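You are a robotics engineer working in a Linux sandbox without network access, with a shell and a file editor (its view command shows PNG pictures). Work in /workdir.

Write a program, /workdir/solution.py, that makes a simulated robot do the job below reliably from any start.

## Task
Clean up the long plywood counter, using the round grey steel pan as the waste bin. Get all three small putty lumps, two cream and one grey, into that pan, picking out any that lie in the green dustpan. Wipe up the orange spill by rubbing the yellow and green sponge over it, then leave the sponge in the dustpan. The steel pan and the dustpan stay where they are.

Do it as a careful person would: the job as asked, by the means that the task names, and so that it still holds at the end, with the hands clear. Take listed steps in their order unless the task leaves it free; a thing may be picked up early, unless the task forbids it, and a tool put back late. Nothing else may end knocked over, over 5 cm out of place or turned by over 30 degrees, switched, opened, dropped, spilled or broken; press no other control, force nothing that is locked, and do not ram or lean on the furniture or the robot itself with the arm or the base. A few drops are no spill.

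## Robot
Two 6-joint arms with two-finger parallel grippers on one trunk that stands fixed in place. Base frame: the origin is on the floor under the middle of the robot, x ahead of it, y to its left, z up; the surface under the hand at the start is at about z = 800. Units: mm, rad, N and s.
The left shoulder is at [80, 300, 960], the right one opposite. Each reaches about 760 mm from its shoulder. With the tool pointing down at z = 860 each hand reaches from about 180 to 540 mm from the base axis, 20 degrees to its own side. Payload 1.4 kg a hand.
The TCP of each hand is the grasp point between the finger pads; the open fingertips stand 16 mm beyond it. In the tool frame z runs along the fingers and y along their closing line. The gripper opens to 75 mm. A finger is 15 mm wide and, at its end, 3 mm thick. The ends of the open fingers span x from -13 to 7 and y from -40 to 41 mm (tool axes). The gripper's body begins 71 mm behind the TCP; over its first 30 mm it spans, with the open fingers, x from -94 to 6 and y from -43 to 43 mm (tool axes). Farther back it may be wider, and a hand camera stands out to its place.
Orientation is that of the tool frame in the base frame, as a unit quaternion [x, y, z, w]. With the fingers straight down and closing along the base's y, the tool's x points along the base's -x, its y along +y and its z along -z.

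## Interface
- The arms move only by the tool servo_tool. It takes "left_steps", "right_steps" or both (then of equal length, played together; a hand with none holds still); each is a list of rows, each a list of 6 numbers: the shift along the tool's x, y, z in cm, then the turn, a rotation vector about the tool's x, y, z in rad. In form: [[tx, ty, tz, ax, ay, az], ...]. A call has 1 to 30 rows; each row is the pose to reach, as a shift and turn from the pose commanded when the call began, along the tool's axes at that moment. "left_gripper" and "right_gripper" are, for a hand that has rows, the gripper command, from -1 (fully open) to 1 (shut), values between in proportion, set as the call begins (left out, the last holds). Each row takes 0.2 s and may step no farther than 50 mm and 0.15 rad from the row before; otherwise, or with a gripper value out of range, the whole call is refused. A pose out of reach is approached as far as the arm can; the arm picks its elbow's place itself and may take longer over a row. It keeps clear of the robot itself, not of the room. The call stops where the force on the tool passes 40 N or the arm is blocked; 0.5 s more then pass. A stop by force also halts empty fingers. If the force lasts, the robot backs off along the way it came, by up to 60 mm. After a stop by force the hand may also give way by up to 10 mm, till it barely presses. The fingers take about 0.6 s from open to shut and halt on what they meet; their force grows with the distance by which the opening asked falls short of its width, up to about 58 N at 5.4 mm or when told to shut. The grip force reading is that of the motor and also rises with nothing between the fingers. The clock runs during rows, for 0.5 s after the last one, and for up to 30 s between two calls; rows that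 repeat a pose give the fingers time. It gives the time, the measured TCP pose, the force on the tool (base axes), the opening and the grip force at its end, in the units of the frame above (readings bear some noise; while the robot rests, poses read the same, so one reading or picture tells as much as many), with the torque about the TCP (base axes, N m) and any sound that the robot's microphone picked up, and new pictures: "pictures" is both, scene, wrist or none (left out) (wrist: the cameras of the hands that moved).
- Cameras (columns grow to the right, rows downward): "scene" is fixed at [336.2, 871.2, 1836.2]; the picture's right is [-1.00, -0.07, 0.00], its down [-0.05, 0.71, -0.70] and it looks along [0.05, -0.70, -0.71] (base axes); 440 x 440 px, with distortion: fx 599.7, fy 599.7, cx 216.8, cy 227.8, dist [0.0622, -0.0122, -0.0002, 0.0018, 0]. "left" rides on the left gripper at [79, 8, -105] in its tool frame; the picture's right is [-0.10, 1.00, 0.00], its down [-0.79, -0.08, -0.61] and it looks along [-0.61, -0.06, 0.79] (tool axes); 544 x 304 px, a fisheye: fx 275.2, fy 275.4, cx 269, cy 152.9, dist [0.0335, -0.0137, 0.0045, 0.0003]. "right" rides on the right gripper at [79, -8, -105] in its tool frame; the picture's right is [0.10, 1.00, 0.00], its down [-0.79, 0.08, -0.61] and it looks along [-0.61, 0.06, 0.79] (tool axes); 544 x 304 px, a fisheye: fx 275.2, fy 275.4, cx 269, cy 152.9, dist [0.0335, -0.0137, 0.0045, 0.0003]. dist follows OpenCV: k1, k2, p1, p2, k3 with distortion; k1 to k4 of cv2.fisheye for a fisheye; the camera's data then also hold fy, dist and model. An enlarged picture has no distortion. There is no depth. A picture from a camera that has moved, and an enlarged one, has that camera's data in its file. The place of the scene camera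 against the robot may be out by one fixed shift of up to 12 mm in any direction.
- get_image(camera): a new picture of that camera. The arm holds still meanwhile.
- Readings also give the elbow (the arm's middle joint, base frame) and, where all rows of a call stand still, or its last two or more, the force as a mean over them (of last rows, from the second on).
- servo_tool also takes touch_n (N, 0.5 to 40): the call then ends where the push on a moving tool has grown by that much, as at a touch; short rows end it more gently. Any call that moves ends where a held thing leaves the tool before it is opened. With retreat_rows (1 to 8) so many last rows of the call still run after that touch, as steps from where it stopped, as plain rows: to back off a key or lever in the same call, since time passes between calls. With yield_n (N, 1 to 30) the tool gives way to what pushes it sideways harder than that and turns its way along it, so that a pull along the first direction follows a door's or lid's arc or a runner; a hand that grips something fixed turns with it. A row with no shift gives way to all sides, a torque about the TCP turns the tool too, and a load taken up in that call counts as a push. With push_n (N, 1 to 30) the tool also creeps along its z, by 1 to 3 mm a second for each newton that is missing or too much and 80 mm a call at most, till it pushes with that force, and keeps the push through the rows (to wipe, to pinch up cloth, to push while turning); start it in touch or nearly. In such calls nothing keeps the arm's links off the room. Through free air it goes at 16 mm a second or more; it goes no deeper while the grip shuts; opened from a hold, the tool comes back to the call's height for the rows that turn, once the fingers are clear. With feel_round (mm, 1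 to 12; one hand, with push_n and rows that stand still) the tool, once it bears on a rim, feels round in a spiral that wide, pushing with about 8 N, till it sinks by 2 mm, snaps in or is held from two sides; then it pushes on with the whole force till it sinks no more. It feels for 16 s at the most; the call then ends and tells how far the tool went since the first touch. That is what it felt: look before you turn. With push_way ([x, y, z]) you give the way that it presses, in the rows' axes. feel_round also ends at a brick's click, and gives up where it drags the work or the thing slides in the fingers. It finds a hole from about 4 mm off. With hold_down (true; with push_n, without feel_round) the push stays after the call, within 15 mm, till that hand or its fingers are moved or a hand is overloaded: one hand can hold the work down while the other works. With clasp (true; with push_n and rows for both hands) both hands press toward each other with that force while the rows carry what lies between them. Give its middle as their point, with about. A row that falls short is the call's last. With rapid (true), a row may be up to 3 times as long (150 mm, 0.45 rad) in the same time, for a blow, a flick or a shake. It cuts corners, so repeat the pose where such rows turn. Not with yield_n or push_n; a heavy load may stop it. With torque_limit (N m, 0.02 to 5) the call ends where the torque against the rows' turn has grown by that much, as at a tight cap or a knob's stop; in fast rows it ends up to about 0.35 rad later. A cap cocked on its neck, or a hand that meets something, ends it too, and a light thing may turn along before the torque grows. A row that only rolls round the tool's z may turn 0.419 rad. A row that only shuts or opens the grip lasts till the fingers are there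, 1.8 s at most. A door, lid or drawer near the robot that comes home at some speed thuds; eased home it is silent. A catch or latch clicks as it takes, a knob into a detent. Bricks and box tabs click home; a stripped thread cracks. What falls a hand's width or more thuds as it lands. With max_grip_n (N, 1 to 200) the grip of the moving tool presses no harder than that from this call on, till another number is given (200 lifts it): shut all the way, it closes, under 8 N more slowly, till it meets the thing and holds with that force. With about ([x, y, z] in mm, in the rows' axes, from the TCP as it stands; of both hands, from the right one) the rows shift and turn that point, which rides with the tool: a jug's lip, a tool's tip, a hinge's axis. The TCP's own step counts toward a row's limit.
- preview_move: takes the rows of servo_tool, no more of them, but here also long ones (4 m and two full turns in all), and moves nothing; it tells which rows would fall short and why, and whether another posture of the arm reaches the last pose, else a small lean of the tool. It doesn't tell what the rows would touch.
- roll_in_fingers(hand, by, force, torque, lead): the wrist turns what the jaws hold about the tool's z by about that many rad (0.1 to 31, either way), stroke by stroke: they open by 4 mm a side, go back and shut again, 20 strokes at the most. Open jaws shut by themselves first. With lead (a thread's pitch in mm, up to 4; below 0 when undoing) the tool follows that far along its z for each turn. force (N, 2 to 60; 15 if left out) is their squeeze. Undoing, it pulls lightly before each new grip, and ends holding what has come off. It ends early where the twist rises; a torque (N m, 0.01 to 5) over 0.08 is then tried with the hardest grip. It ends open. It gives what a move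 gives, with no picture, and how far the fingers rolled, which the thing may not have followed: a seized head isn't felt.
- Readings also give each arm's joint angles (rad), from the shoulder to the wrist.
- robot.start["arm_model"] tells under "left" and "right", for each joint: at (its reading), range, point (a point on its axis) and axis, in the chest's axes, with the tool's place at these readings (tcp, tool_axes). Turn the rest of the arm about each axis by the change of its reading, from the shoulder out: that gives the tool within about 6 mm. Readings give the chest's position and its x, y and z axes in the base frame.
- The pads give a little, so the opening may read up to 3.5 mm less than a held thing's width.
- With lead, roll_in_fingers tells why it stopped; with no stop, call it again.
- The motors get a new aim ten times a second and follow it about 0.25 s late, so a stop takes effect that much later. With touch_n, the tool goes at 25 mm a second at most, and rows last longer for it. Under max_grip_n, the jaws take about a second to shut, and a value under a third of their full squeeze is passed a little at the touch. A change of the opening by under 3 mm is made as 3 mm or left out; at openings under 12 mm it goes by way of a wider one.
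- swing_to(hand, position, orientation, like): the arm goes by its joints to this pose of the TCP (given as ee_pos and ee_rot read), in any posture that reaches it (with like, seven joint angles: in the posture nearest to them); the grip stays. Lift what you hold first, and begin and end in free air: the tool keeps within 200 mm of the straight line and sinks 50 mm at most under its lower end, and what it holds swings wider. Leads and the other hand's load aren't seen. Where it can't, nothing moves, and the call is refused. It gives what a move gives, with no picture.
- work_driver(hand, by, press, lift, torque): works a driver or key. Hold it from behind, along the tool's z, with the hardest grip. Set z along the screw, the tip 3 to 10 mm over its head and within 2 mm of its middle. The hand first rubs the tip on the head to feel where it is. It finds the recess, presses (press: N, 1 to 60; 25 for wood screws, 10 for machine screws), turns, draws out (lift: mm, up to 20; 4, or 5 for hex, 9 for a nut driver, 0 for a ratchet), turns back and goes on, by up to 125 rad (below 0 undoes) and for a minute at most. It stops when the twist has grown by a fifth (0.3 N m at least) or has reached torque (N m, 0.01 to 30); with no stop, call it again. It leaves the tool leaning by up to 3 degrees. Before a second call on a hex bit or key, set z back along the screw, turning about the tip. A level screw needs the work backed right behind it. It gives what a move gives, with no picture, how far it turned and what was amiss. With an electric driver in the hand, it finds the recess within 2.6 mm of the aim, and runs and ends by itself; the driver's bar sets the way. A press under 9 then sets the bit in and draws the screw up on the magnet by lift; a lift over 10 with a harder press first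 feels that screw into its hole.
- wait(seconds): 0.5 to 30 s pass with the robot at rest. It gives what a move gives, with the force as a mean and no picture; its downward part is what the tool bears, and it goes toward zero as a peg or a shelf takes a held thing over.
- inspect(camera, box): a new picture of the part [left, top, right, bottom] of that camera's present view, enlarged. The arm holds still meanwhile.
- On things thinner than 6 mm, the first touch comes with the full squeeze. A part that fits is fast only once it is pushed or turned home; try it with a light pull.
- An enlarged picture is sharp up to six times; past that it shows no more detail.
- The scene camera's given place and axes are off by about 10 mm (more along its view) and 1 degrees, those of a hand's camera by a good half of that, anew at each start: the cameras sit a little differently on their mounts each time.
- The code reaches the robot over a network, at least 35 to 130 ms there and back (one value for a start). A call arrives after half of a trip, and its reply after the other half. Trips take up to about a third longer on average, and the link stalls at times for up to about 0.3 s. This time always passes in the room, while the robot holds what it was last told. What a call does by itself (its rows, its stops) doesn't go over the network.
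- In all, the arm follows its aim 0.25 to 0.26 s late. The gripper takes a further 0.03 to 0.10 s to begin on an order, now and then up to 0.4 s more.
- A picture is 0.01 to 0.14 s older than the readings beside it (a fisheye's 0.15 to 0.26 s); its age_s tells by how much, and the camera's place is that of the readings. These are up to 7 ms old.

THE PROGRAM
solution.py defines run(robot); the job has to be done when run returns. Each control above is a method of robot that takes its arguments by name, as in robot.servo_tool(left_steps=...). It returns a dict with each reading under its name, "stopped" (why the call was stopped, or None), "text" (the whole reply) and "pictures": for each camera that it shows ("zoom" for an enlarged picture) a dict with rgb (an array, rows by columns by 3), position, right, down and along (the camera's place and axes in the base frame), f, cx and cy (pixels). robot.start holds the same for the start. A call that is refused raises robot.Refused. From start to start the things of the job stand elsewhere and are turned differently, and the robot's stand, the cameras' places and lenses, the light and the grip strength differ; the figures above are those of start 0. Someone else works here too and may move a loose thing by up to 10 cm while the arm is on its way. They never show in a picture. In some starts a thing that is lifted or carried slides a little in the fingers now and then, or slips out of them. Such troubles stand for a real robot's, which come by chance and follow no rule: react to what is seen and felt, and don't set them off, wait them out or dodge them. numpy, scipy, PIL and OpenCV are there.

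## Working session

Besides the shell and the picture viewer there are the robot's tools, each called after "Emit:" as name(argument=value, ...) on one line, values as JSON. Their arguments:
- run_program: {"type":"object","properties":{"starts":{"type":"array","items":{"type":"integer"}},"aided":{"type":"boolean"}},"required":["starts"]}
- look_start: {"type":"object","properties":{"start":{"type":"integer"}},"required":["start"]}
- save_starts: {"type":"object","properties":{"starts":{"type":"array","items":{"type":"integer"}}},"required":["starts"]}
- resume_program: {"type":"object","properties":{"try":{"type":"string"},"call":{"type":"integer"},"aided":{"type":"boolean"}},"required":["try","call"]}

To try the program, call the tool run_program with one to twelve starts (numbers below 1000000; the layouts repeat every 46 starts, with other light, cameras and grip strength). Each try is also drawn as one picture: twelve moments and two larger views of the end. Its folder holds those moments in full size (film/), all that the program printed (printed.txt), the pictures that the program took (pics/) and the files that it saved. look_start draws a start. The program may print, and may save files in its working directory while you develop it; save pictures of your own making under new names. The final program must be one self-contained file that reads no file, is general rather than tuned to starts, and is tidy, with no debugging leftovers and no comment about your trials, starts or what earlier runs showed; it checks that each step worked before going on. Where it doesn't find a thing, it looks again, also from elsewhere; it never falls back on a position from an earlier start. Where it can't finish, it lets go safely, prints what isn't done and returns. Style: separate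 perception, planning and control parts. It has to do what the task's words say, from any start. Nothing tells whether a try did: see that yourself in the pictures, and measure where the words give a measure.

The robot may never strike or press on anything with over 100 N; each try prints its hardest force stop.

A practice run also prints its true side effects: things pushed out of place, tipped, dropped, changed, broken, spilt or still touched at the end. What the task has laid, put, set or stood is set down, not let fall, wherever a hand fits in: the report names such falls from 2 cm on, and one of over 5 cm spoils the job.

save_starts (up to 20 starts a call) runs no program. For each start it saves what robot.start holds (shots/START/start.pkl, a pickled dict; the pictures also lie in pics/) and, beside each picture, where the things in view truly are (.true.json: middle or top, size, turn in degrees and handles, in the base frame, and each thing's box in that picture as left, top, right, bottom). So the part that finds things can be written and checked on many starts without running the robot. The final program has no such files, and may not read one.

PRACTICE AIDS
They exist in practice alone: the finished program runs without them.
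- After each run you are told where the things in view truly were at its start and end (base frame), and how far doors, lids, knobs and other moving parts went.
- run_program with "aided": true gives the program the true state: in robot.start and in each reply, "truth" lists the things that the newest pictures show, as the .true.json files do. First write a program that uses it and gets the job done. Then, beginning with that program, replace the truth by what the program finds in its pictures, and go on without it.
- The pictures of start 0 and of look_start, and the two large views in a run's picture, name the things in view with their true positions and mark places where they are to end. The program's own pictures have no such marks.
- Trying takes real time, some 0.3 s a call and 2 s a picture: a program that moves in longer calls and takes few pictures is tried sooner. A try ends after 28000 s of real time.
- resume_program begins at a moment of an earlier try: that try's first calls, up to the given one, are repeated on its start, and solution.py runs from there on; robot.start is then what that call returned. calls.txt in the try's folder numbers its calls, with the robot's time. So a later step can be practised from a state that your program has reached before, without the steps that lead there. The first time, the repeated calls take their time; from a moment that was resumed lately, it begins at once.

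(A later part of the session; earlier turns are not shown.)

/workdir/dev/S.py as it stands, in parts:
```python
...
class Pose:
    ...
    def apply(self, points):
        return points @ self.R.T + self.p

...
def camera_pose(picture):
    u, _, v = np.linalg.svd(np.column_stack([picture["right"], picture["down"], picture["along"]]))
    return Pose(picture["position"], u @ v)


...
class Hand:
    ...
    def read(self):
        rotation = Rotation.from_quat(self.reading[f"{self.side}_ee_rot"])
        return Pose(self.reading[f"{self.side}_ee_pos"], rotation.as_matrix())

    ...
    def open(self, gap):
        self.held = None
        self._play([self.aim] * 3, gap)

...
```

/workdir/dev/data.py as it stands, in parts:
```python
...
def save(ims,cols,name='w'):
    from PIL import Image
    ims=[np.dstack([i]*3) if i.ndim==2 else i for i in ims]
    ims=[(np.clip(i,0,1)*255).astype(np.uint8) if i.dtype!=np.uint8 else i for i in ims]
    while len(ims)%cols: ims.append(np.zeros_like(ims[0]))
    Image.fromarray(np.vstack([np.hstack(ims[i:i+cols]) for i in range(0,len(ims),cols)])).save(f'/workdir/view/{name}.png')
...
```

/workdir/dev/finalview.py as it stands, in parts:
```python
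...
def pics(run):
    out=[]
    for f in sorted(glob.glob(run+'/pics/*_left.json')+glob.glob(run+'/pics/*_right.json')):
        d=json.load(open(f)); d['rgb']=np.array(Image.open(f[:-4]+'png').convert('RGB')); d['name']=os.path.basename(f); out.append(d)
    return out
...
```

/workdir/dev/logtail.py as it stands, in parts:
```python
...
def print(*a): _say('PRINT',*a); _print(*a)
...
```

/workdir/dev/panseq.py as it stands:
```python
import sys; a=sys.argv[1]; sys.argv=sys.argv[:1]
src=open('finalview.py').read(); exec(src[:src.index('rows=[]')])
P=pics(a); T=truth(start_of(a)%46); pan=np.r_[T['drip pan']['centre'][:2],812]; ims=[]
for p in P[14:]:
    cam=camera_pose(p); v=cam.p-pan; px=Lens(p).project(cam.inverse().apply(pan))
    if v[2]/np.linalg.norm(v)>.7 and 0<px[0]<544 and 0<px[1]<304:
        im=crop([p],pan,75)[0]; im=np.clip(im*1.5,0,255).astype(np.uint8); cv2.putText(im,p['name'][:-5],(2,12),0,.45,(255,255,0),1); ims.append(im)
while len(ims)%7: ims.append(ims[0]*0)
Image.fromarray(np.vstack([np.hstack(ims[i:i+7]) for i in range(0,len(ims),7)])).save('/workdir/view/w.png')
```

View /workdir/view/w.png

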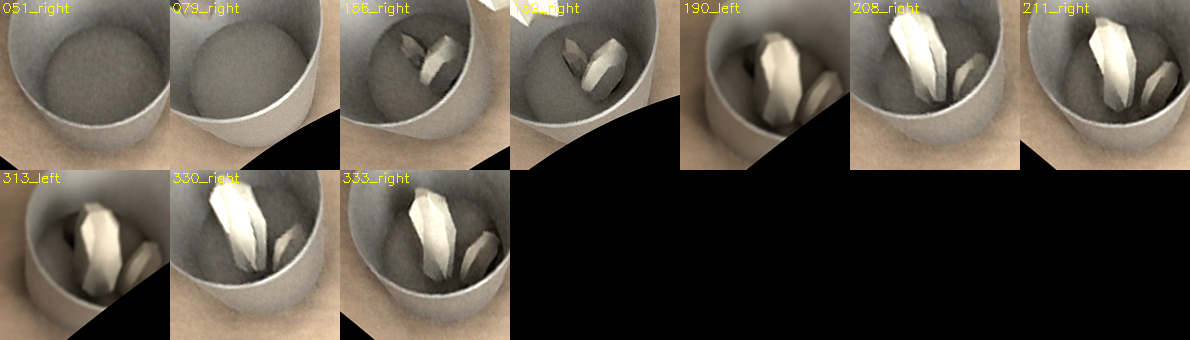

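Emit:
run_program(starts=[403022,630403,53933,191817,232106,131769,28930], aided=false)

```text
start 403022: the program ran to its end; ended at 576 s after 286 calls; force stops 0; side effects: none; picture: runs/038_start403022/film.png
truly, at the start (base frame, mm): putty lump middle [500.0, -270.0, 818.0], turned -90.0 degrees; drip pan middle [609.0, -38.0, 825.0], turned 74.0 degrees; putty lump middle [387.0, 224.0, 810.0], turned 33.0 degrees; putty lump middle [538.0, 249.0, 807.0], turned -36.0 degrees; sponge middle [385.0, -61.0, 816.0]; dustpan middle [462.0, -270.0, 832.0], turned 0.0 degrees; disc sander switch middle [426.0, 530.0, 871.0], slid to -0.0 (shut 0.0, open 12.0); disc sander middle [423.0, 536.0, 856.0], turned -58.0 degrees; masonry bit middle [720.0, 199.0, 805.0], turned -82.0 degrees
truly, at the end (base frame, mm): putty lump middle [622.0, -26.0, 818.0], turned -14.0 degrees; drip pan middle [609.0, -38.0, 825.0], turned 74.0 degrees; putty lump middle [592.0, -50.0, 814.0], turned -58.0 degrees; putty lump middle [637.0, -59.0, 811.0], turned -52.0 degrees; sponge middle [505.0, -269.0, 820.0]; dustpan middle [462.0, -270.0, 832.0], turned 0.0 degrees; disc sander switch middle [426.0, 530.0, 871.0], slid to -0.0 (shut 0.0, open 12.0); disc sander middle [423.0, 536.0, 856.0], turned -58.0 degrees
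truly, parts that move: disc sander switch slides from 0 (shut) to 12 (open) mm: -0 at the start, -0 to -0 on the way, -0 at the end
Done.

start 630403: the program ran to its end; ended at 592 s after 309 calls; force stops 0; side effects: none; picture: runs/038_start630403/film.png
truly, at the start (base frame, mm): putty lump middle [450.0, -220.0, 818.0], turned -90.0 degrees; drip pan middle [530.0, 135.0, 825.0], turned -149.0 degrees; putty lump middle [335.0, 223.0, 810.0], turned 91.0 degrees; putty lump middle [423.0, 367.0, 807.0], turned -106.0 degrees; sponge middle [370.0, -49.0, 816.0]; dustpan middle [412.0, -220.0, 832.0], turned 0.0 degrees; disc sander switch middle [376.0, 580.0, 871.0], slid to -0.0 (shut 0.0, open 12.0); masonry bit middle [670.0, 249.0, 805.0], turned -82.0 degrees; disc sander middle [373.0, 586.0, 856.0], turned -58.0 degrees
truly, at the end (base frame, mm): putty lump middle [535.0, 161.0, 822.0], turned -150.0 degrees; drip pan middle [530.0, 135.0, 825.0], turned -149.0 degrees; putty lump middle [563.0, 137.0, 814.0], turned -169.0 degrees; putty lump middle [510.0, 134.0, 811.0], turned -17.0 degrees; sponge middle [453.0, -215.0, 820.0]; dustpan middle [412.0, -220.0, 832.0], turned 0.0 degrees; disc sander switch middle [376.0, 580.0, 871.0], slid to -0.0 (shut 0.0, open 12.0); disc sander middle [373.0, 586.0, 856.0], turned -58.0 degrees; socket box plug middle [130.0, -667.0, 1220.0], turned -180.0 degrees
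truly, parts that move: disc sander switch slides from 0 (shut) to 12 (open) mm: -0 at the start, -0 to -0 on the way, -0 at the end
Done.

start 53933: the program ran to its end; ended at 614 s after 292 calls; force stops 0; side effects: none; picture: runs/038_start53933/film.png
truly, at the start (base frame, mm): putty lump middle [500.0, -220.0, 818.0], turned -90.0 degrees; drip pan middle [580.0, 29.0, 825.0], turned 20.0 degrees; putty lump middle [426.0, 306.0, 810.0], turned -179.0 degrees; putty lump middle [498.0, 277.0, 807.0], turned 170.0 degrees; sponge middle [376.0, -12.0, 816.0]; dustpan middle [462.0, -220.0, 832.0], turned 0.0 degrees; disc sander switch middle [426.0, 580.0, 871.0], slid to -0.0 (shut 0.0, open 12.0); disc sander middle [423.0, 586.0, 856.0], turned -58.0 degrees; masonry bit middle [720.0, 249.0, 805.0], turned -82.0 degrees
truly, at the end (base frame, mm): putty lump middle [570.0, 13.0, 826.0], turned 7.0 degrees; drip pan middle [580.0, 29.0, 825.0], turned 20.0 degrees; putty lump middle [608.0, 7.0, 814.0], turned -155.0 degrees; sponge middle [515.0, -223.0, 820.0]; dustpan middle [462.0, -220.0, 832.0], turned 0.0 degrees; disc sander switch middle [426.0, 580.0, 871.0], slid to -0.0 (shut 0.0, open 12.0); disc sander middle [423.0, 586.0, 856.0], turned -58.0 degrees
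truly, parts that move: disc sander switch slides from 0 (shut) to 12 (open) mm: -0 at the start, -0 to -0 on the way, -0 at the end
Done.

start 191817: the program ran to its end; ended at 568 s after 289 calls; force stops 0; side effects: none; picture: runs/038_start191817/film.png
truly, at the start (base frame, mm): putty lump middle [550.0, -270.0, 818.0], turned -90.0 degrees; drip pan middle [700.0, 9.0, 825.0], turned 164.0 degrees; putty lump middle [653.0, 161.0, 810.0], turned -60.0 degrees; putty lump middle [579.0, 161.0, 807.0], turned 68.0 degrees; sponge middle [457.0, -57.0, 816.0]; dustpan middle [512.0, -270.0, 832.0], turned 0.0 degrees; disc sander switch middle [476.0, 530.0, 871.0], slid to -0.0 (shut 0.0, open 12.0); disc sander middle [473.0, 536.0, 856.0], turned -58.0 degrees; masonry bit middle [770.0, 199.0, 805.0], turned -82.0 degrees
truly, at the end (base frame, mm): putty lump middle [710.0, 33.0, 822.0], turned -144.0 degrees; drip pan middle [701.0, 13.0, 825.0], turned 164.0 degrees; putty lump middle [695.0, -1.0, 814.0], turned -5.0 degrees; putty lump middle [745.0, 9.0, 811.0], turned -71.0 degrees; sponge middle [566.0, -270.0, 820.0]; dustpan middle [515.0, -270.0, 832.0], turned 0.0 degrees; disc sander switch middle [476.0, 530.0, 871.0], slid to -0.0 (shut 0.0, open 12.0); disc sander middle [473.0, 536.0, 856.0], turned -58.0 degrees
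truly, parts that move: disc sander switch slides from 0 (shut) to 12 (open) mm: -0 at the start, -0 to -0 on the way, -0 at the end
Done.

start 232106: the program ran to its end; ended at 585 s after 295 calls; force stops 0; side effects: none; picture: runs/038_start232106/film.png
truly, at the start (base frame, mm): putty lump middle [550.0, -270.0, 818.0], turned -90.0 degrees; drip pan middle [690.0, -4.0, 825.0], turned 1.0 degrees; putty lump middle [562.0, 295.0, 810.0], turned 80.0 degrees; putty lump middle [445.0, 164.0, 807.0], turned -1.0 degrees; sponge middle [471.0, -78.0, 816.0]; dustpan middle [512.0, -270.0, 832.0], turned 0.0 degrees; disc sander switch middle [476.0, 530.0, 871.0], slid to -0.0 (shut 0.0, open 12.0); disc sander middle [473.0, 536.0, 856.0], turned -58.0 degrees; masonry bit middle [770.0, 199.0, 805.0], turned -82.0 degrees
truly, at the end (base frame, mm): putty lump middle [693.0, 13.0, 818.0], turned -114.0 degrees; drip pan middle [690.0, -4.0, 825.0], turned 1.0 degrees; putty lump middle [738.0, -2.0, 816.0], turned 97.0 degrees; putty lump middle [709.0, -27.0, 811.0], turned -14.0 degrees; sponge middle [551.0, -273.0, 820.0]; dustpan middle [512.0, -270.0, 832.0], turned 0.0 degrees; disc sander switch middle [476.0, 530.0, 871.0], slid to -0.0 (shut 0.0, open 12.0); disc sander middle [473.0, 536.0, 856.0], turned -58.0 degrees
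truly, parts that move: disc sander switch slides from 0 (shut) to 12 (open) mm: -0 at the start, -0 to -0 on the way, -0 at the end
Done.

start 131769: the program ran to its end; ended at 613 s after 315 calls; force stops 0; side effects: none; picture: runs/038_start131769/film.png
truly, at the start (base frame, mm): putty lump middle [550.0, -220.0, 818.0], turned -90.0 degrees; drip pan middle [671.0, 30.0, 825.0], turned 154.0 degrees; putty lump middle [433.0, 241.0, 810.0], turned -58.0 degrees; putty lump middle [469.0, 365.0, 807.0], turned -151.0 degrees; sponge middle [395.0, -11.0, 816.0]; dustpan middle [512.0, -220.0, 832.0], turned 0.0 degrees; disc sander switch middle [476.0, 580.0, 871.0], slid to -0.0 (shut 0.0, open 12.0); disc sander middle [473.0, 586.0, 856.0], turned -58.0 degrees; masonry bit middle [770.0, 249.0, 805.0], turned -82.0 degrees
truly, at the end (base frame, mm): putty lump middle [692.0, 26.0, 818.0], turned 179.0 degrees; drip pan middle [671.0, 29.0, 825.0], turned 154.0 degrees; putty lump middle [677.0, -3.0, 814.0], turned -33.0 degrees; putty lump middle [646.0, 61.0, 813.0], turned 157.0 degrees; sponge middle [571.0, -215.0, 820.0]; dustpan middle [512.0, -220.0, 832.0], turned 0.0 degrees; disc sander switch middle [476.0, 580.0, 871.0], slid to -0.0 (shut 0.0, open 12.0); disc sander middle [473.0, 586.0, 856.0], turned -58.0 degrees
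truly, parts that move: disc sander switch slides from 0 (shut) to 12 (open) mm: -0 at the start, -0 to -0 on the way, -0 at the end
Done.

start 28930: the program ran to its end; ended at 693 s after 353 calls; force stops 0; side effects: putty lump was let fall 2 cm into its place; picture: runs/038_start28930/film.png
truly, at the start (base frame, mm): putty lump middle [550.0, -320.0, 818.0], turned -90.0 degrees; drip pan middle [657.0, -50.0, 825.0], turned 46.0 degrees; putty lump middle [408.0, 140.0, 810.0], turned -162.0 degrees; putty lump middle [516.0, 180.0, 807.0], turned 173.0 degrees; sponge middle [404.0, -122.0, 816.0]; dustpan middle [512.0, -320.0, 832.0], turned 0.0 degrees; disc sander switch middle [476.0, 480.0, 871.0], slid to -0.0 (shut 0.0, open 12.0); disc sander middle [473.0, 486.0, 856.0], turned -58.0 degrees; masonry bit middle [770.0, 149.0, 805.0], turned -82.0 degrees
truly, at the end (base frame, mm): putty lump middle [688.0, -49.0, 822.0], turned 16.0 degrees; drip pan middle [658.0, -50.0, 825.0], turned 46.0 degrees; putty lump middle [639.0, -56.0, 822.0], turned 163.0 degrees; putty lump middle [672.0, -75.0, 811.0], turned 150.0 degrees; sponge middle [553.0, -320.0, 820.0]; dustpan middle [512.0, -320.0, 832.0], turned 0.0 degrees; disc sander switch middle [476.0, 480.0, 871.0], slid to -0.0 (shut 0.0, open 12.0); disc sander middle [473.0, 486.0, 856.0], turned -58.0 degrees; chalk line reel middle [423.0, 745.0, 813.0], turned -80.0 degrees
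truly, parts that move: disc sander switch slides from 0 (shut) to 12 (open) mm: -0 at the start, -0 to -0 on the way, -0 at the end
Setback: the cream lump does not stay in one place
Done.
```

```bash
cd /workdir/dev; python3 finalview.py ../runs/038_*; cp ../view/w.png ../view/w1.png; python3 panseq.py ../runs/038_start53933
```

```text
(no output)
```

View /workdir/view/w1.png

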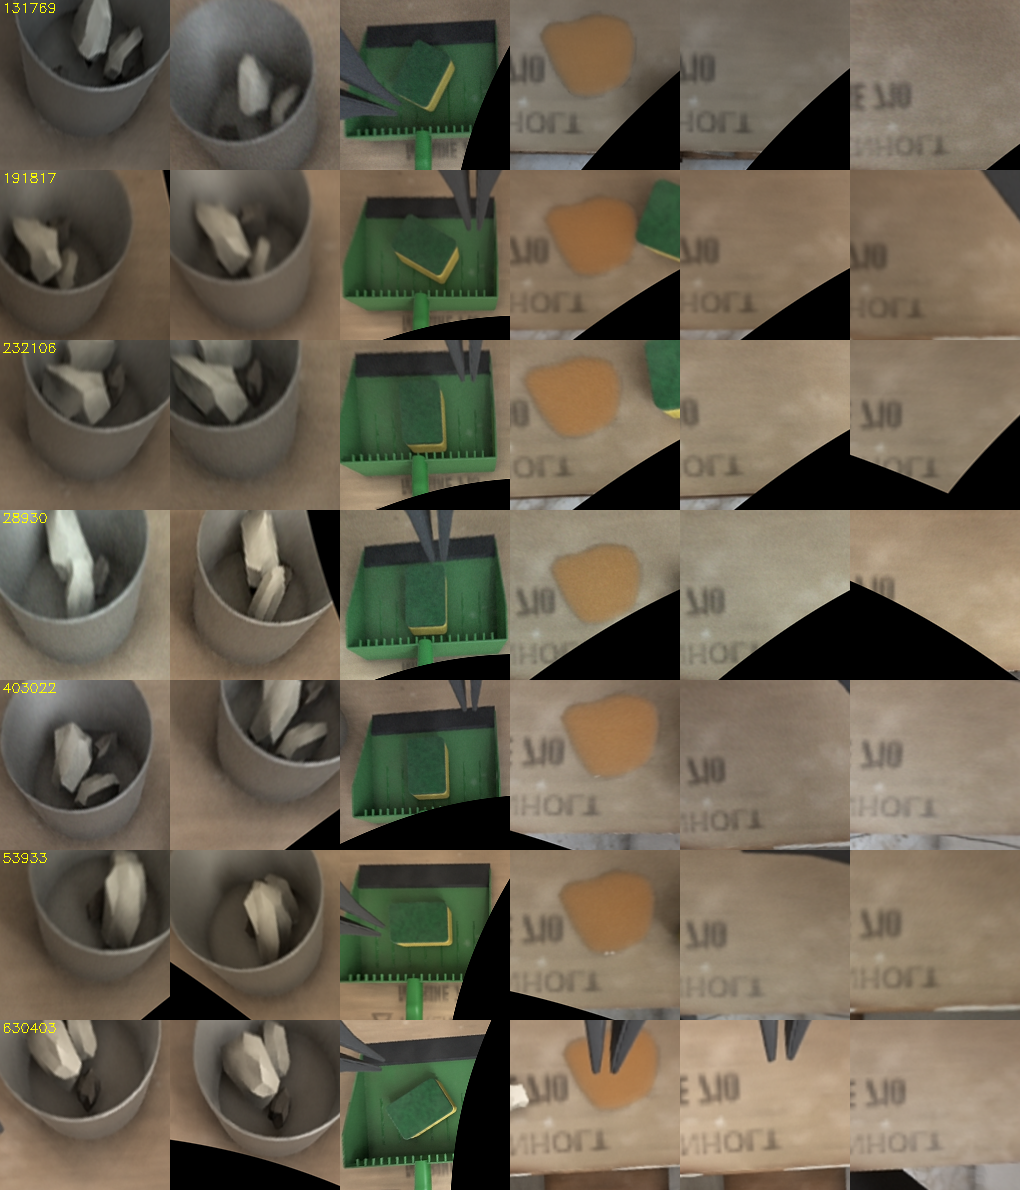

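View /workdir/view/w.png

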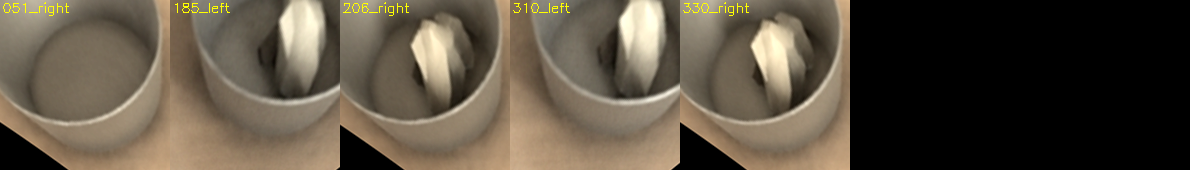

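```bash
cd /workdir/dev; cat > seq.py <<'EOF'
import sys; a=sys.argv[1]; lo,hi=map(int,sys.argv[2:4]); sys.argv=sys.argv[:1]
src=open('finalview.py').read(); exec(src[:src.index('rows=[]')])
ims=[]
for p in pics(a)[lo:hi]:
    im=cv2.resize(p['rgb'],None,fx=.75,fy=.75,interpolation=cv2.INTER_AREA); cam=camera_pose(p)
    tcp=cam.apply(np.array([0,0,131.]))
    cv2.putText(im,f"{p['name'][:-5]} {tcp.round()}",(2,12),0,.45,(255,255,0),1); ims.append(im)
while len(ims)%3: ims.append(ims[0]*0)
Image.fromarray(np.vstack([np.hstack(ims[i:i+3]) for i in range(0,len(ims),3)])).save('/workdir/view/w.png')
EOF
python3 seq.py ../runs/038_start28930 16 34; cp ../view/w.png ../view/w1.png;  python3 seq.py ../runs/037_start439809 14 32; cat ../runs/038_start28930/printed.txt
```

```text
Setback: the cream lump does not stay in one place
Done.
```

View /workdir/view/w1.png

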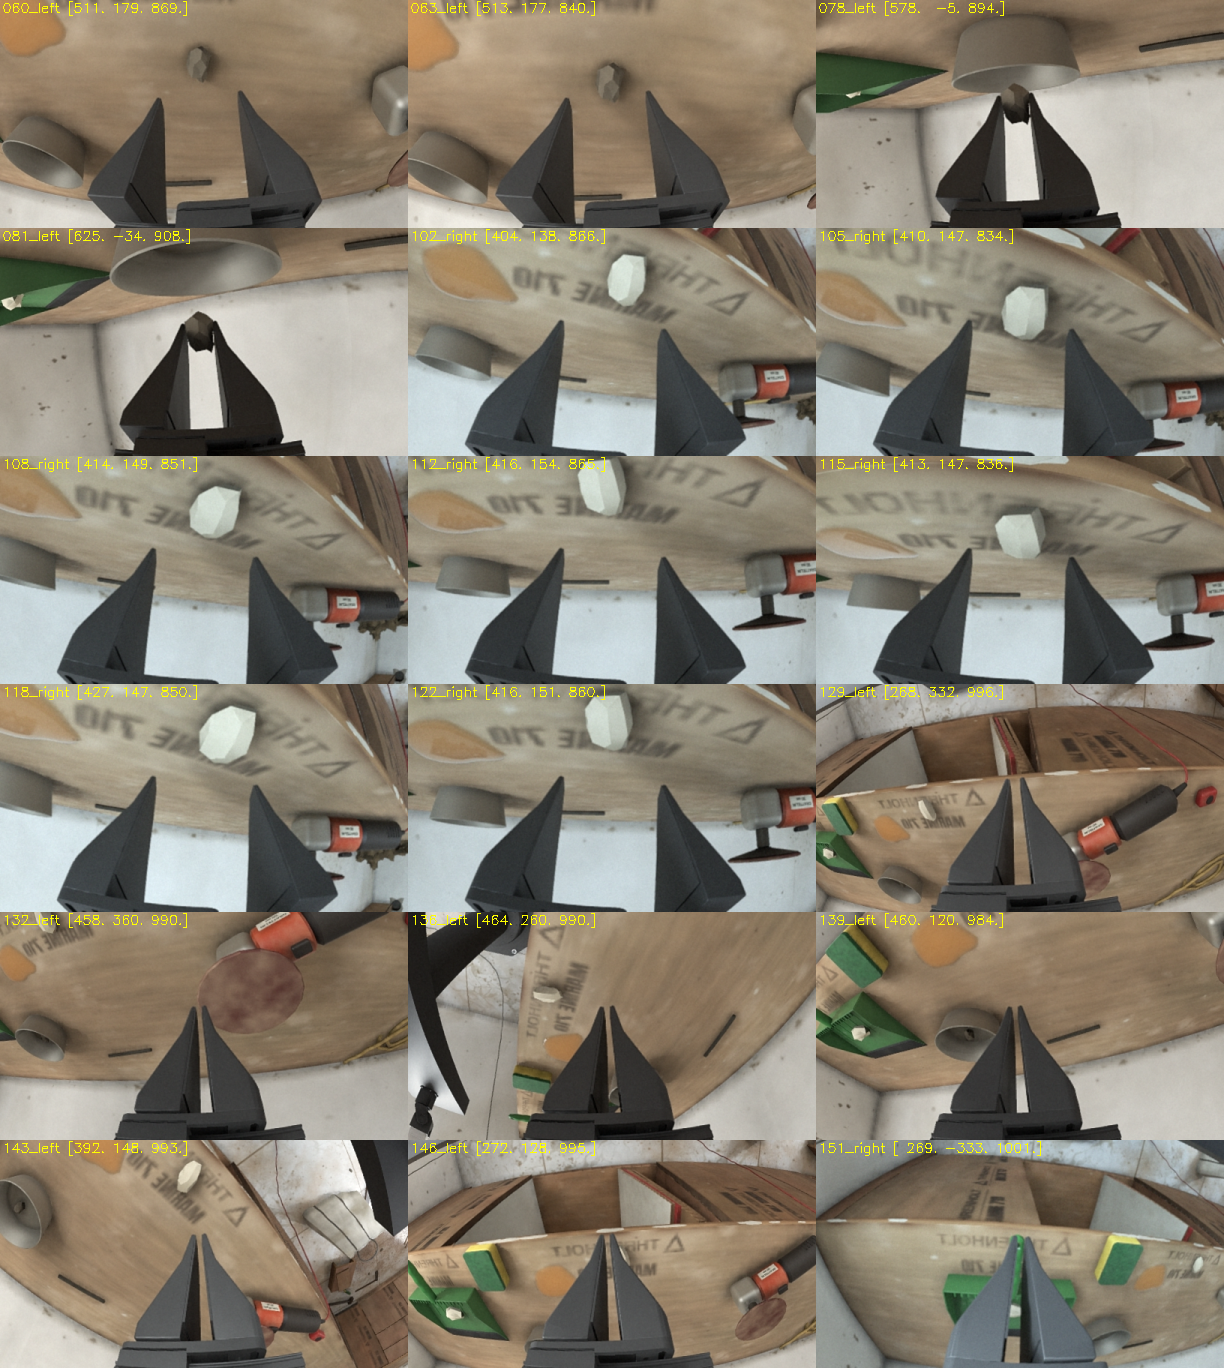

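View /workdir/view/w.png

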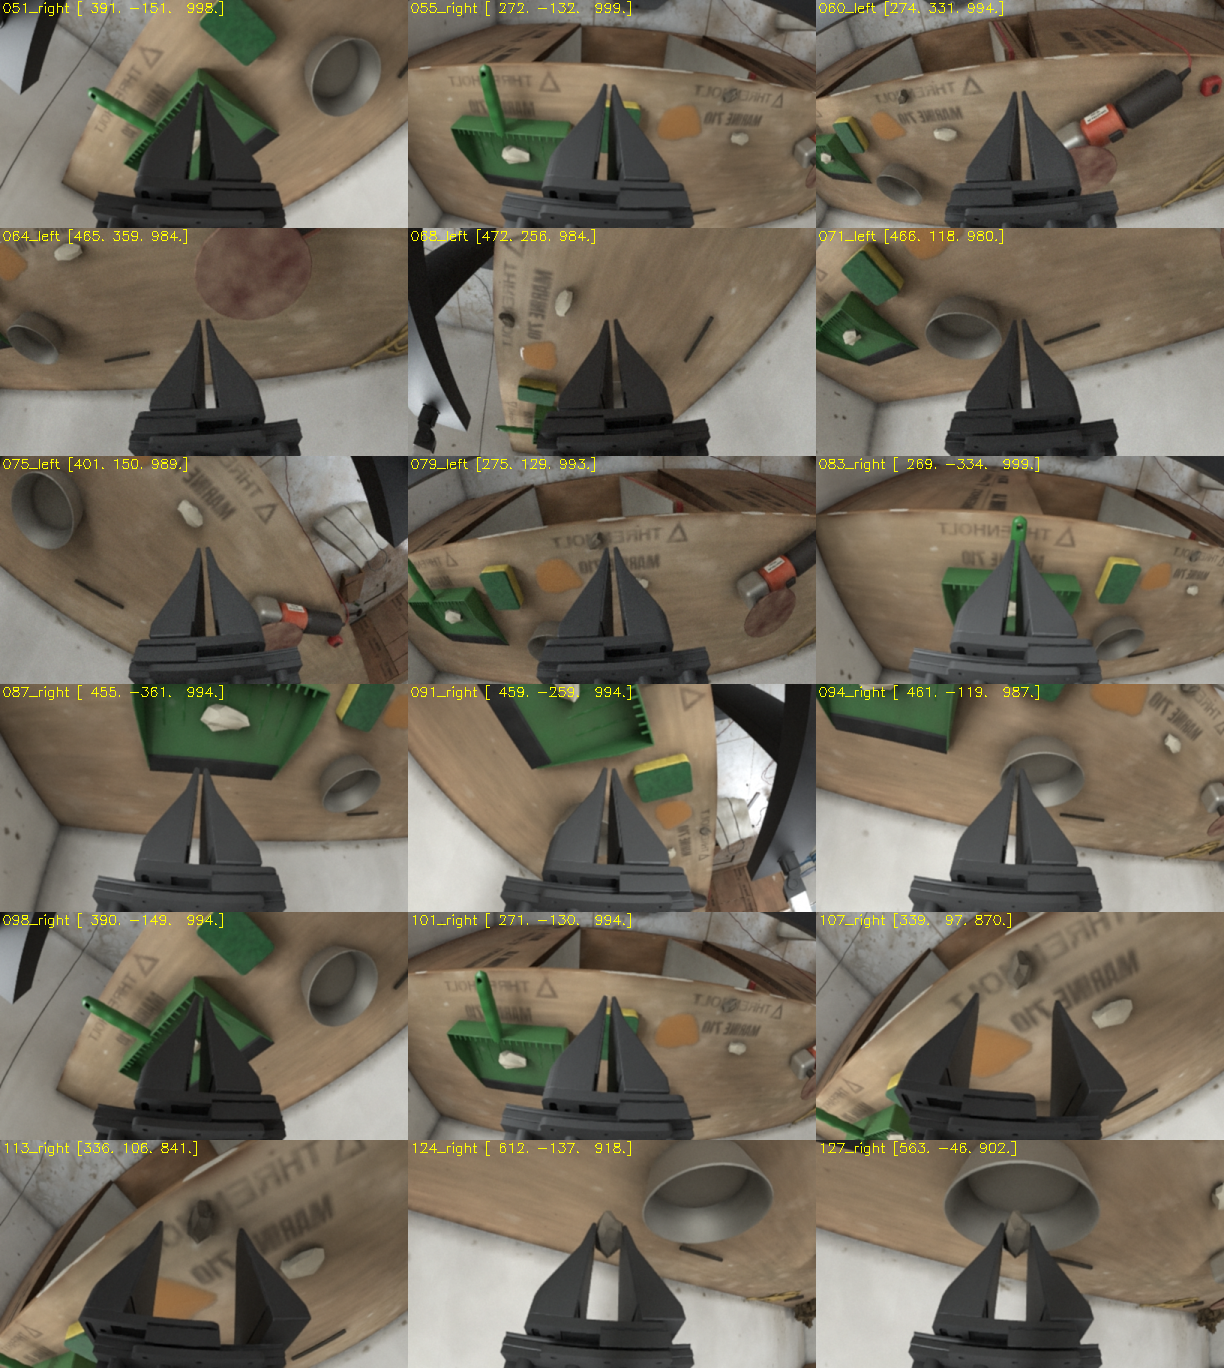

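Emit:
run_program(starts=[833854,379324,373082,242814,290709,298488,252659], aided=false)

```text
start 833854: the program ran to its end; ended at 595 s after 297 calls; force stops 0; side effects: none; picture: runs/039_start833854/film.png
truly, at the start (base frame, mm): putty lump middle [550.0, -270.0, 818.0], turned -90.0 degrees; drip pan middle [628.0, 8.0, 825.0], turned -114.0 degrees; putty lump middle [547.0, 177.0, 810.0], turned 80.0 degrees; putty lump middle [499.0, 333.0, 807.0], turned 79.0 degrees; sponge middle [396.0, -78.0, 816.0]; dustpan middle [512.0, -270.0, 832.0], turned 0.0 degrees; disc sander switch middle [476.0, 530.0, 871.0], slid to -0.0 (shut 0.0, open 12.0); disc sander middle [473.0, 536.0, 856.0], turned -58.0 degrees; masonry bit middle [770.0, 199.0, 805.0], turned -82.0 degrees
truly, at the end (base frame, mm): putty lump middle [609.0, -1.0, 818.0], turned 38.0 degrees; drip pan middle [628.0, 8.0, 825.0], turned -114.0 degrees; putty lump middle [656.0, 5.0, 814.0], turned -100.0 degrees; putty lump middle [647.0, 49.0, 811.0], turned -56.0 degrees; sponge middle [567.0, -273.0, 820.0]; dustpan middle [513.0, -270.0, 832.0], turned 0.0 degrees; disc sander switch middle [476.0, 530.0, 871.0], slid to -0.0 (shut 0.0, open 12.0); disc sander middle [473.0, 536.0, 856.0], turned -58.0 degrees
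truly, parts that move: disc sander switch slides from 0 (shut) to 12 (open) mm: -0 at the start, -0 to -0 on the way, -0 at the end
Done.

start 379324: the program ran to its end; ended at 610 s after 298 calls; force stops 0; side effects: none; picture: runs/039_start379324/film.png
truly, at the start (base frame, mm): putty lump middle [450.0, -269.0, 818.0], turned -91.0 degrees; drip pan middle [550.0, -38.0, 825.0], turned 10.0 degrees; putty lump middle [518.0, 176.0, 810.0], turned 68.0 degrees; putty lump middle [367.0, 215.0, 807.0], turned 143.0 degrees; sponge middle [380.0, -66.0, 816.0]; dustpan middle [412.0, -268.0, 832.0], turned -1.0 degrees; disc sander switch middle [376.0, 530.0, 871.0], slid to -0.0 (shut 0.0, open 12.0); disc sander middle [373.0, 536.0, 856.0], turned -58.0 degrees; masonry bit middle [670.0, 199.0, 805.0], turned -82.0 degrees
truly, at the end (base frame, mm): putty lump middle [571.0, -24.0, 822.0], turned -120.0 degrees; drip pan middle [550.0, -38.0, 825.0], turned 10.0 degrees; putty lump middle [549.0, -74.0, 816.0], turned -36.0 degrees; putty lump middle [557.0, -54.0, 811.0], turned 162.0 degrees; sponge middle [455.0, -270.0, 820.0]; dustpan middle [412.0, -268.0, 832.0], turned -1.0 degrees; disc sander switch middle [376.0, 530.0, 871.0], slid to -0.0 (shut 0.0, open 12.0); disc sander middle [373.0, 536.0, 856.0], turned -58.0 degrees
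truly, parts that move: disc sander switch slides from 0 (shut) to 12 (open) mm: -0 at the start, -0 to -0 on the way, -0 at the end
Done.

start 373082: the program ran to its end; ended at 577 s after 291 calls; force stops 0; side effects: none; picture: runs/039_start373082/film.png
truly, at the start (base frame, mm): putty lump middle [550.0, -320.0, 818.0], turned -90.0 degrees; drip pan middle [657.0, -62.0, 825.0], turned -108.0 degrees; putty lump middle [646.0, 191.0, 810.0], turned -15.0 degrees; putty lump middle [420.0, 278.0, 807.0], turned -171.0 degrees; sponge middle [426.0, -119.0, 816.0]; dustpan middle [512.0, -320.0, 832.0], turned 0.0 degrees; disc sander switch middle [476.0, 480.0, 871.0], slid to -0.0 (shut 0.0, open 12.0); disc sander middle [473.0, 486.0, 856.0], turned -58.0 degrees; masonry bit middle [770.0, 149.0, 805.0], turned -82.0 degrees
truly, at the end (base frame, mm): putty lump middle [683.0, -60.0, 822.0], turned -144.0 degrees; drip pan middle [658.0, -62.0, 825.0], turned -108.0 degrees; putty lump middle [635.0, -67.0, 814.0], turned -84.0 degrees; putty lump middle [695.0, -86.0, 811.0], turned -127.0 degrees; sponge middle [548.0, -320.0, 820.0]; dustpan middle [512.0, -320.0, 832.0], turned 0.0 degrees; disc sander switch middle [476.0, 480.0, 871.0], slid to -0.0 (shut 0.0, open 12.0); disc sander middle [473.0, 486.0, 856.0], turned -58.0 degrees; chalk line reel middle [423.0, 745.0, 813.0], turned -80.0 degrees
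truly, parts that move: disc sander switch slides from 0 (shut) to 12 (open) mm: -0 at the start, -0 to -0 on the way, -0 at the end
Done.

start 242814: the program ran to its end; ended at 630 s after 317 calls; force stops 0; side effects: none; picture: runs/039_start242814/film.png
truly, at the start (base frame, mm): putty lump middle [450.0, -320.0, 818.0], turned -90.0 degrees; drip pan middle [585.0, -100.0, 825.0], turned -17.0 degrees; putty lump middle [468.0, 230.0, 810.0], turned 134.0 degrees; putty lump middle [385.0, 204.0, 807.0], turned 168.0 degrees; sponge middle [319.0, -120.0, 816.0]; dustpan middle [412.0, -320.0, 832.0], turned 0.0 degrees; disc sander switch middle [376.0, 480.0, 871.0], slid to -0.0 (shut 0.0, open 12.0); disc sander middle [373.0, 486.0, 856.0], turned -58.0 degrees; masonry bit middle [670.0, 149.0, 805.0], turned -82.0 degrees
truly, at the end (base frame, mm): putty lump middle [608.0, -91.0, 818.0], turned 33.0 degrees; drip pan middle [585.0, -100.0, 825.0], turned -17.0 degrees; putty lump middle [600.0, -129.0, 814.0], turned 145.0 degrees; putty lump middle [578.0, -74.0, 811.0], turned -157.0 degrees; sponge middle [454.0, -316.0, 820.0]; dustpan middle [412.0, -320.0, 832.0], turned 0.0 degrees; disc sander switch middle [376.0, 480.0, 871.0], slid to -0.0 (shut 0.0, open 12.0); disc sander middle [373.0, 486.0, 856.0], turned -58.0 degrees; chalk line reel middle [323.0, 745.0, 813.0], turned -80.0 degrees
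truly, parts that move: disc sander switch slides from 0 (shut) to 12 (open) mm: -0 at the start, -0 to -0 on the way, -0 at the end
Done.

start 290709: the program ran to its end; ended at 562 s after 291 calls; force stops 0; side effects: none; picture: runs/039_start290709/film.png
truly, at the start (base frame, mm): putty lump middle [500.0, -270.0, 818.0], turned -90.0 degrees; drip pan middle [609.0, -38.0, 825.0], turned -20.0 degrees; putty lump middle [485.0, 271.0, 810.0], turned -73.0 degrees; putty lump middle [388.0, 174.0, 807.0], turned -3.0 degrees; sponge middle [406.0, -55.0, 816.0]; dustpan middle [462.0, -270.0, 832.0], turned 0.0 degrees; disc sander switch middle [426.0, 530.0, 871.0], slid to -0.0 (shut 0.0, open 12.0); disc sander middle [423.0, 536.0, 856.0], turned -58.0 degrees; masonry bit middle [720.0, 199.0, 805.0], turned -82.0 degrees
truly, at the end (base frame, mm): putty lump middle [598.0, -42.0, 825.0], turned 24.0 degrees; drip pan middle [612.0, -40.0, 825.0], turned -20.0 degrees; putty lump middle [637.0, -59.0, 814.0], turned -17.0 degrees; putty lump middle [625.0, -29.0, 811.0], turned 32.0 degrees; sponge middle [504.0, -267.0, 820.0]; dustpan middle [462.0, -270.0, 832.0], turned 0.0 degrees; disc sander switch middle [426.0, 530.0, 871.0], slid to -0.0 (shut 0.0, open 12.0); disc sander middle [423.0, 536.0, 856.0], turned -58.0 degrees
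truly, parts that move: disc sander switch slides from 0 (shut) to 12 (open) mm: -0 at the start, -0 to -0 on the way, -0 at the end
Done.

start 298488: the program ran to its end; ended at 1091 s after 516 calls; force stops 0; side effects: none; picture: runs/039_start298488/film.png
truly, at the start (base frame, mm): putty lump middle [550.0, -270.0, 818.0], turned -90.0 degrees; drip pan middle [650.0, 77.0, 825.0], turned 0.0 degrees; putty lump middle [527.0, 281.0, 810.0], turned -130.0 degrees; putty lump middle [465.0, 195.0, 807.0], turned 160.0 degrees; sponge middle [412.0, -62.0, 816.0]; dustpan middle [512.0, -270.0, 832.0], turned 0.0 degrees; disc sander switch middle [476.0, 530.0, 871.0], slid to -0.0 (shut 0.0, open 12.0); disc sander middle [473.0, 536.0, 856.0], turned -58.0 degrees; masonry bit middle [770.0, 199.0, 805.0], turned -82.0 degrees
truly, at the end (base frame, mm): putty lump middle [637.0, 51.0, 821.0], turned 26.0 degrees; drip pan middle [650.0, 77.0, 825.0], turned 0.0 degrees; putty lump middle [666.0, 82.0, 814.0], turned 162.0 degrees; putty lump middle [697.0, 91.0, 810.0], turned 115.0 degrees; sponge middle [554.0, -242.0, 820.0]; dustpan middle [503.0, -248.0, 832.0], turned 8.0 degrees; disc sander switch middle [476.0, 530.0, 871.0], slid to -0.0 (shut 0.0, open 12.0); disc sander middle [473.0, 536.0, 856.0], turned -58.0 degrees
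truly, parts that move: disc sander switch slides from 0 (shut) to 12 (open) mm: -0 at the start, -0 to -0 on the way, -0 at the end
Setback: the fingers missed the grey lump
Setback: the right arm stopped: stopped in row 1 (right hand): the held thing left the tool; the commanded pose is now the measured one
Setback: the grey lump does not show where it was
Setback: the fingers missed the grey lump
Done.

start 252659: the program ran to its end; ended at 555 s after 280 calls; force stops 0; side effects: none; picture: runs/039_start252659/film.png
truly, at the start (base frame, mm): putty lump middle [500.0, -320.0, 818.0], turned -90.0 degrees; drip pan middle [635.0, -52.0, 825.0], turned -78.0 degrees; putty lump middle [497.0, 246.0, 810.0], turned -13.0 degrees; putty lump middle [399.0, 251.0, 807.0], turned -103.0 degrees; sponge middle [420.0, -143.0, 816.0]; dustpan middle [462.0, -320.0, 832.0], turned 0.0 degrees; disc sander switch middle [426.0, 480.0, 871.0], slid to -0.0 (shut 0.0, open 12.0); disc sander middle [423.0, 486.0, 856.0], turned -58.0 degrees; masonry bit middle [720.0, 149.0, 805.0], turned -82.0 degrees; socket box plug middle [180.0, -767.0, 1220.0], turned -180.0 degrees
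truly, at the end (base frame, mm): putty lump middle [650.0, -45.0, 818.0], turned -130.0 degrees; drip pan middle [636.0, -51.0, 825.0], turned -78.0 degrees; putty lump middle [603.0, -60.0, 814.0], turned -73.0 degrees; putty lump middle [665.0, -79.0, 811.0], turned -88.0 degrees; sponge middle [501.0, -319.0, 820.0]; dustpan middle [462.0, -320.0, 832.0], turned 0.0 degrees; disc sander switch middle [426.0, 480.0, 871.0], slid to -0.0 (shut 0.0, open 12.0); disc sander middle [423.0, 486.0, 856.0], turned -58.0 degrees; chalk line reel middle [373.0, 745.0, 813.0], turned -80.0 degrees
truly, parts that move: disc sander switch slides from 0 (shut) to 12 (open) mm: -0 at the start, -0 to -0 on the way, -0 at the end
Done.
```

```bash
cd /workdir/dev; python3 finalview.py ../runs/039_*; cp ../view/w.png ../view/w1.png; python3 - <<'EOF'
import sys; sys.argv=sys.argv[:1]
src=open('finalview.py').read(); exec(src[:src.index('rows=[]')])
for i,p in enumerate(pics('../runs/039_start298488')):
    t=camera_pose(p).apply(np.array([0,0,131.]))
    if t[2]<960: print(i,p['name'],t.round())
EOF
```

```text
0 000_left.json [398. 298. 886.]
1 000_right.json [ 400. -299.  887.]
16 060_right.json [ 664. -373.  882.]
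17 067_right.json [ 662. -368.  849.]
30 125_right.json [ 668. -349.  880.]
31 131_right.json [ 669. -347.  852.]
44 188_right.json [ 651. -151.  883.]
45 192_right.json [ 649. -142.  850.]
58 241_right.json [ 671. -326.  883.]
59 244_right.json [ 668. -325.  849.]
60 247_right.json [ 669. -337.  880.]
61 250_right.json [ 663. -334.  867.]
62 253_right.json [ 664. -324.  850.]
63 256_right.json [ 667. -335.  879.]
64 262_right.json [ 665. -339.  845.]
77 315_left.json [458. 193. 868.]
78 321_left.json [462. 190. 836.]
79 329_left.json [610. 205. 893.]
80 332_left.json [619.  90. 906.]
81 346_left.json [526. 275. 859.]
82 350_left.json [524. 277. 843.]
83 359_left.json [599. 212. 893.]
84 362_left.json [624.  82. 905.]
85 379_right.json [ 549. -253.  877.]
86 382_right.json [ 547. -249.  852.]
87 391_right.json [558.  29. 906.]
88 394_right.json [624.  64. 922.]
101 451_right.json [408. -55. 880.]
102 455_right.json [408. -51. 859.]
103 458_right.json [407. -53. 858.]
104 471_right.json [454. 112. 864.]
105 482_right.json [513. -32. 902.]
106 485_right.json [ 453. -122.  906.]
107 488_right.json [ 537. -313.  920.]
108 492_right.json [ 548. -219.  918.]
109 510_right.json [ 555. -235.  834.]
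110 526_right.json [ 551. -226.  879.]
```

View /workdir/view/w1.png

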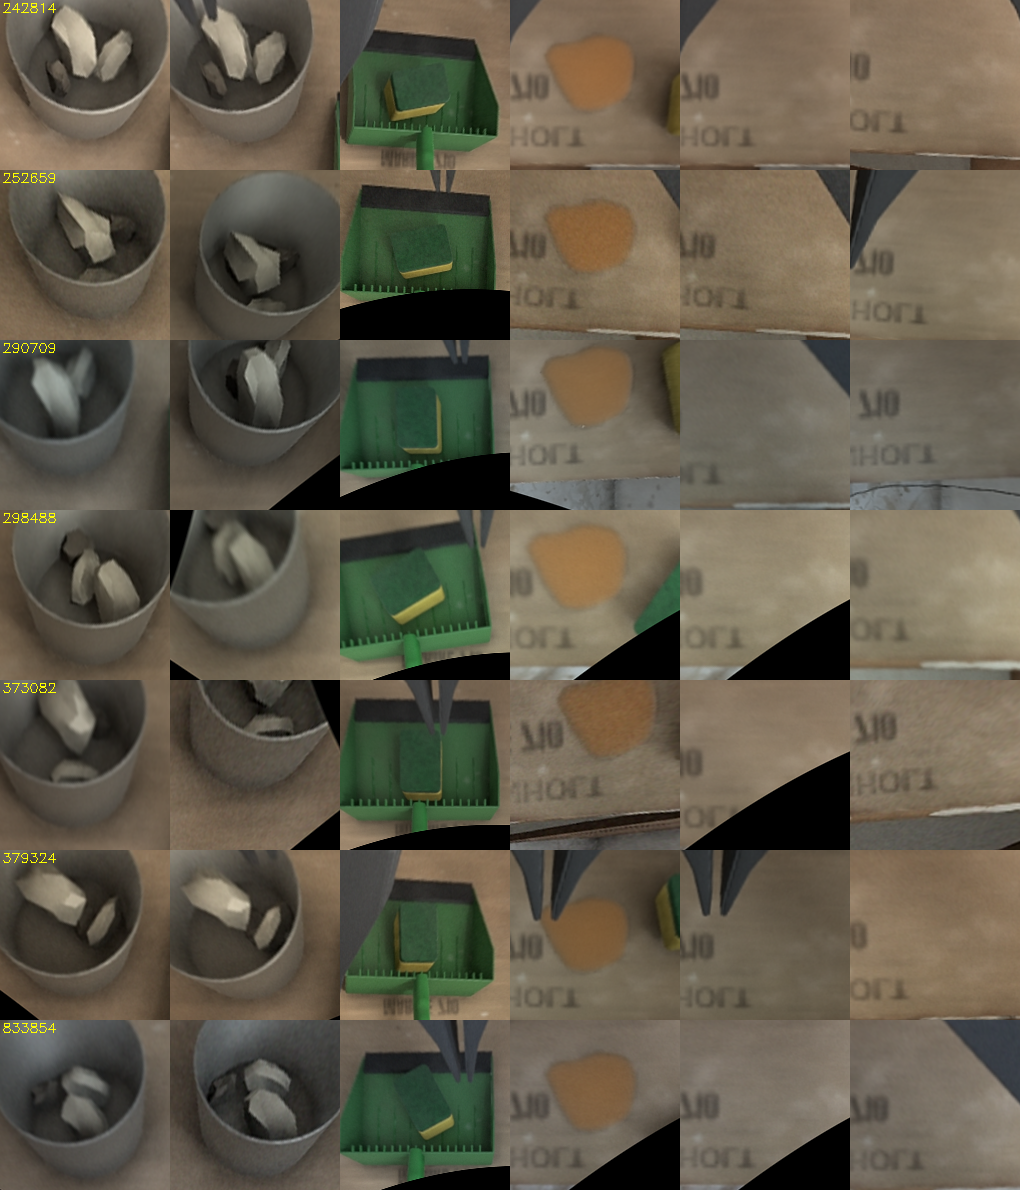

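```bash
cd /workdir/dev; cat > seq2.py <<'EOF'
import sys; a=sys.argv[1]; idx=list(map(int,sys.argv[2:])); sys.argv=sys.argv[:1]
src=open('finalview.py').read(); exec(src[:src.index('rows=[]')])
ims=[]; P=pics(a)
for i in idx:
    p=P[i]; im=cv2.resize(p['rgb'],None,fx=.75,fy=.75,interpolation=cv2.INTER_AREA); cam=camera_pose(p)
    cv2.putText(im,f"{p['name'][:-5]} {cam.apply(np.array([0,0,131.])).round()}",(2,12),0,.45,(255,255,0),1); ims.append(im)
while len(ims)%3: ims.append(ims[0]*0)
Image.fromarray(np.vstack([np.hstack(ims[i:i+3]) for i in range(0,len(ims),3)])).save('/workdir/view/w.png')
EOF
python3 seq2.py ../runs/039_start298488 4 5 6 10 11 13 16 17 30 31 44 45 58 64 77
```

```text
(no output)
```

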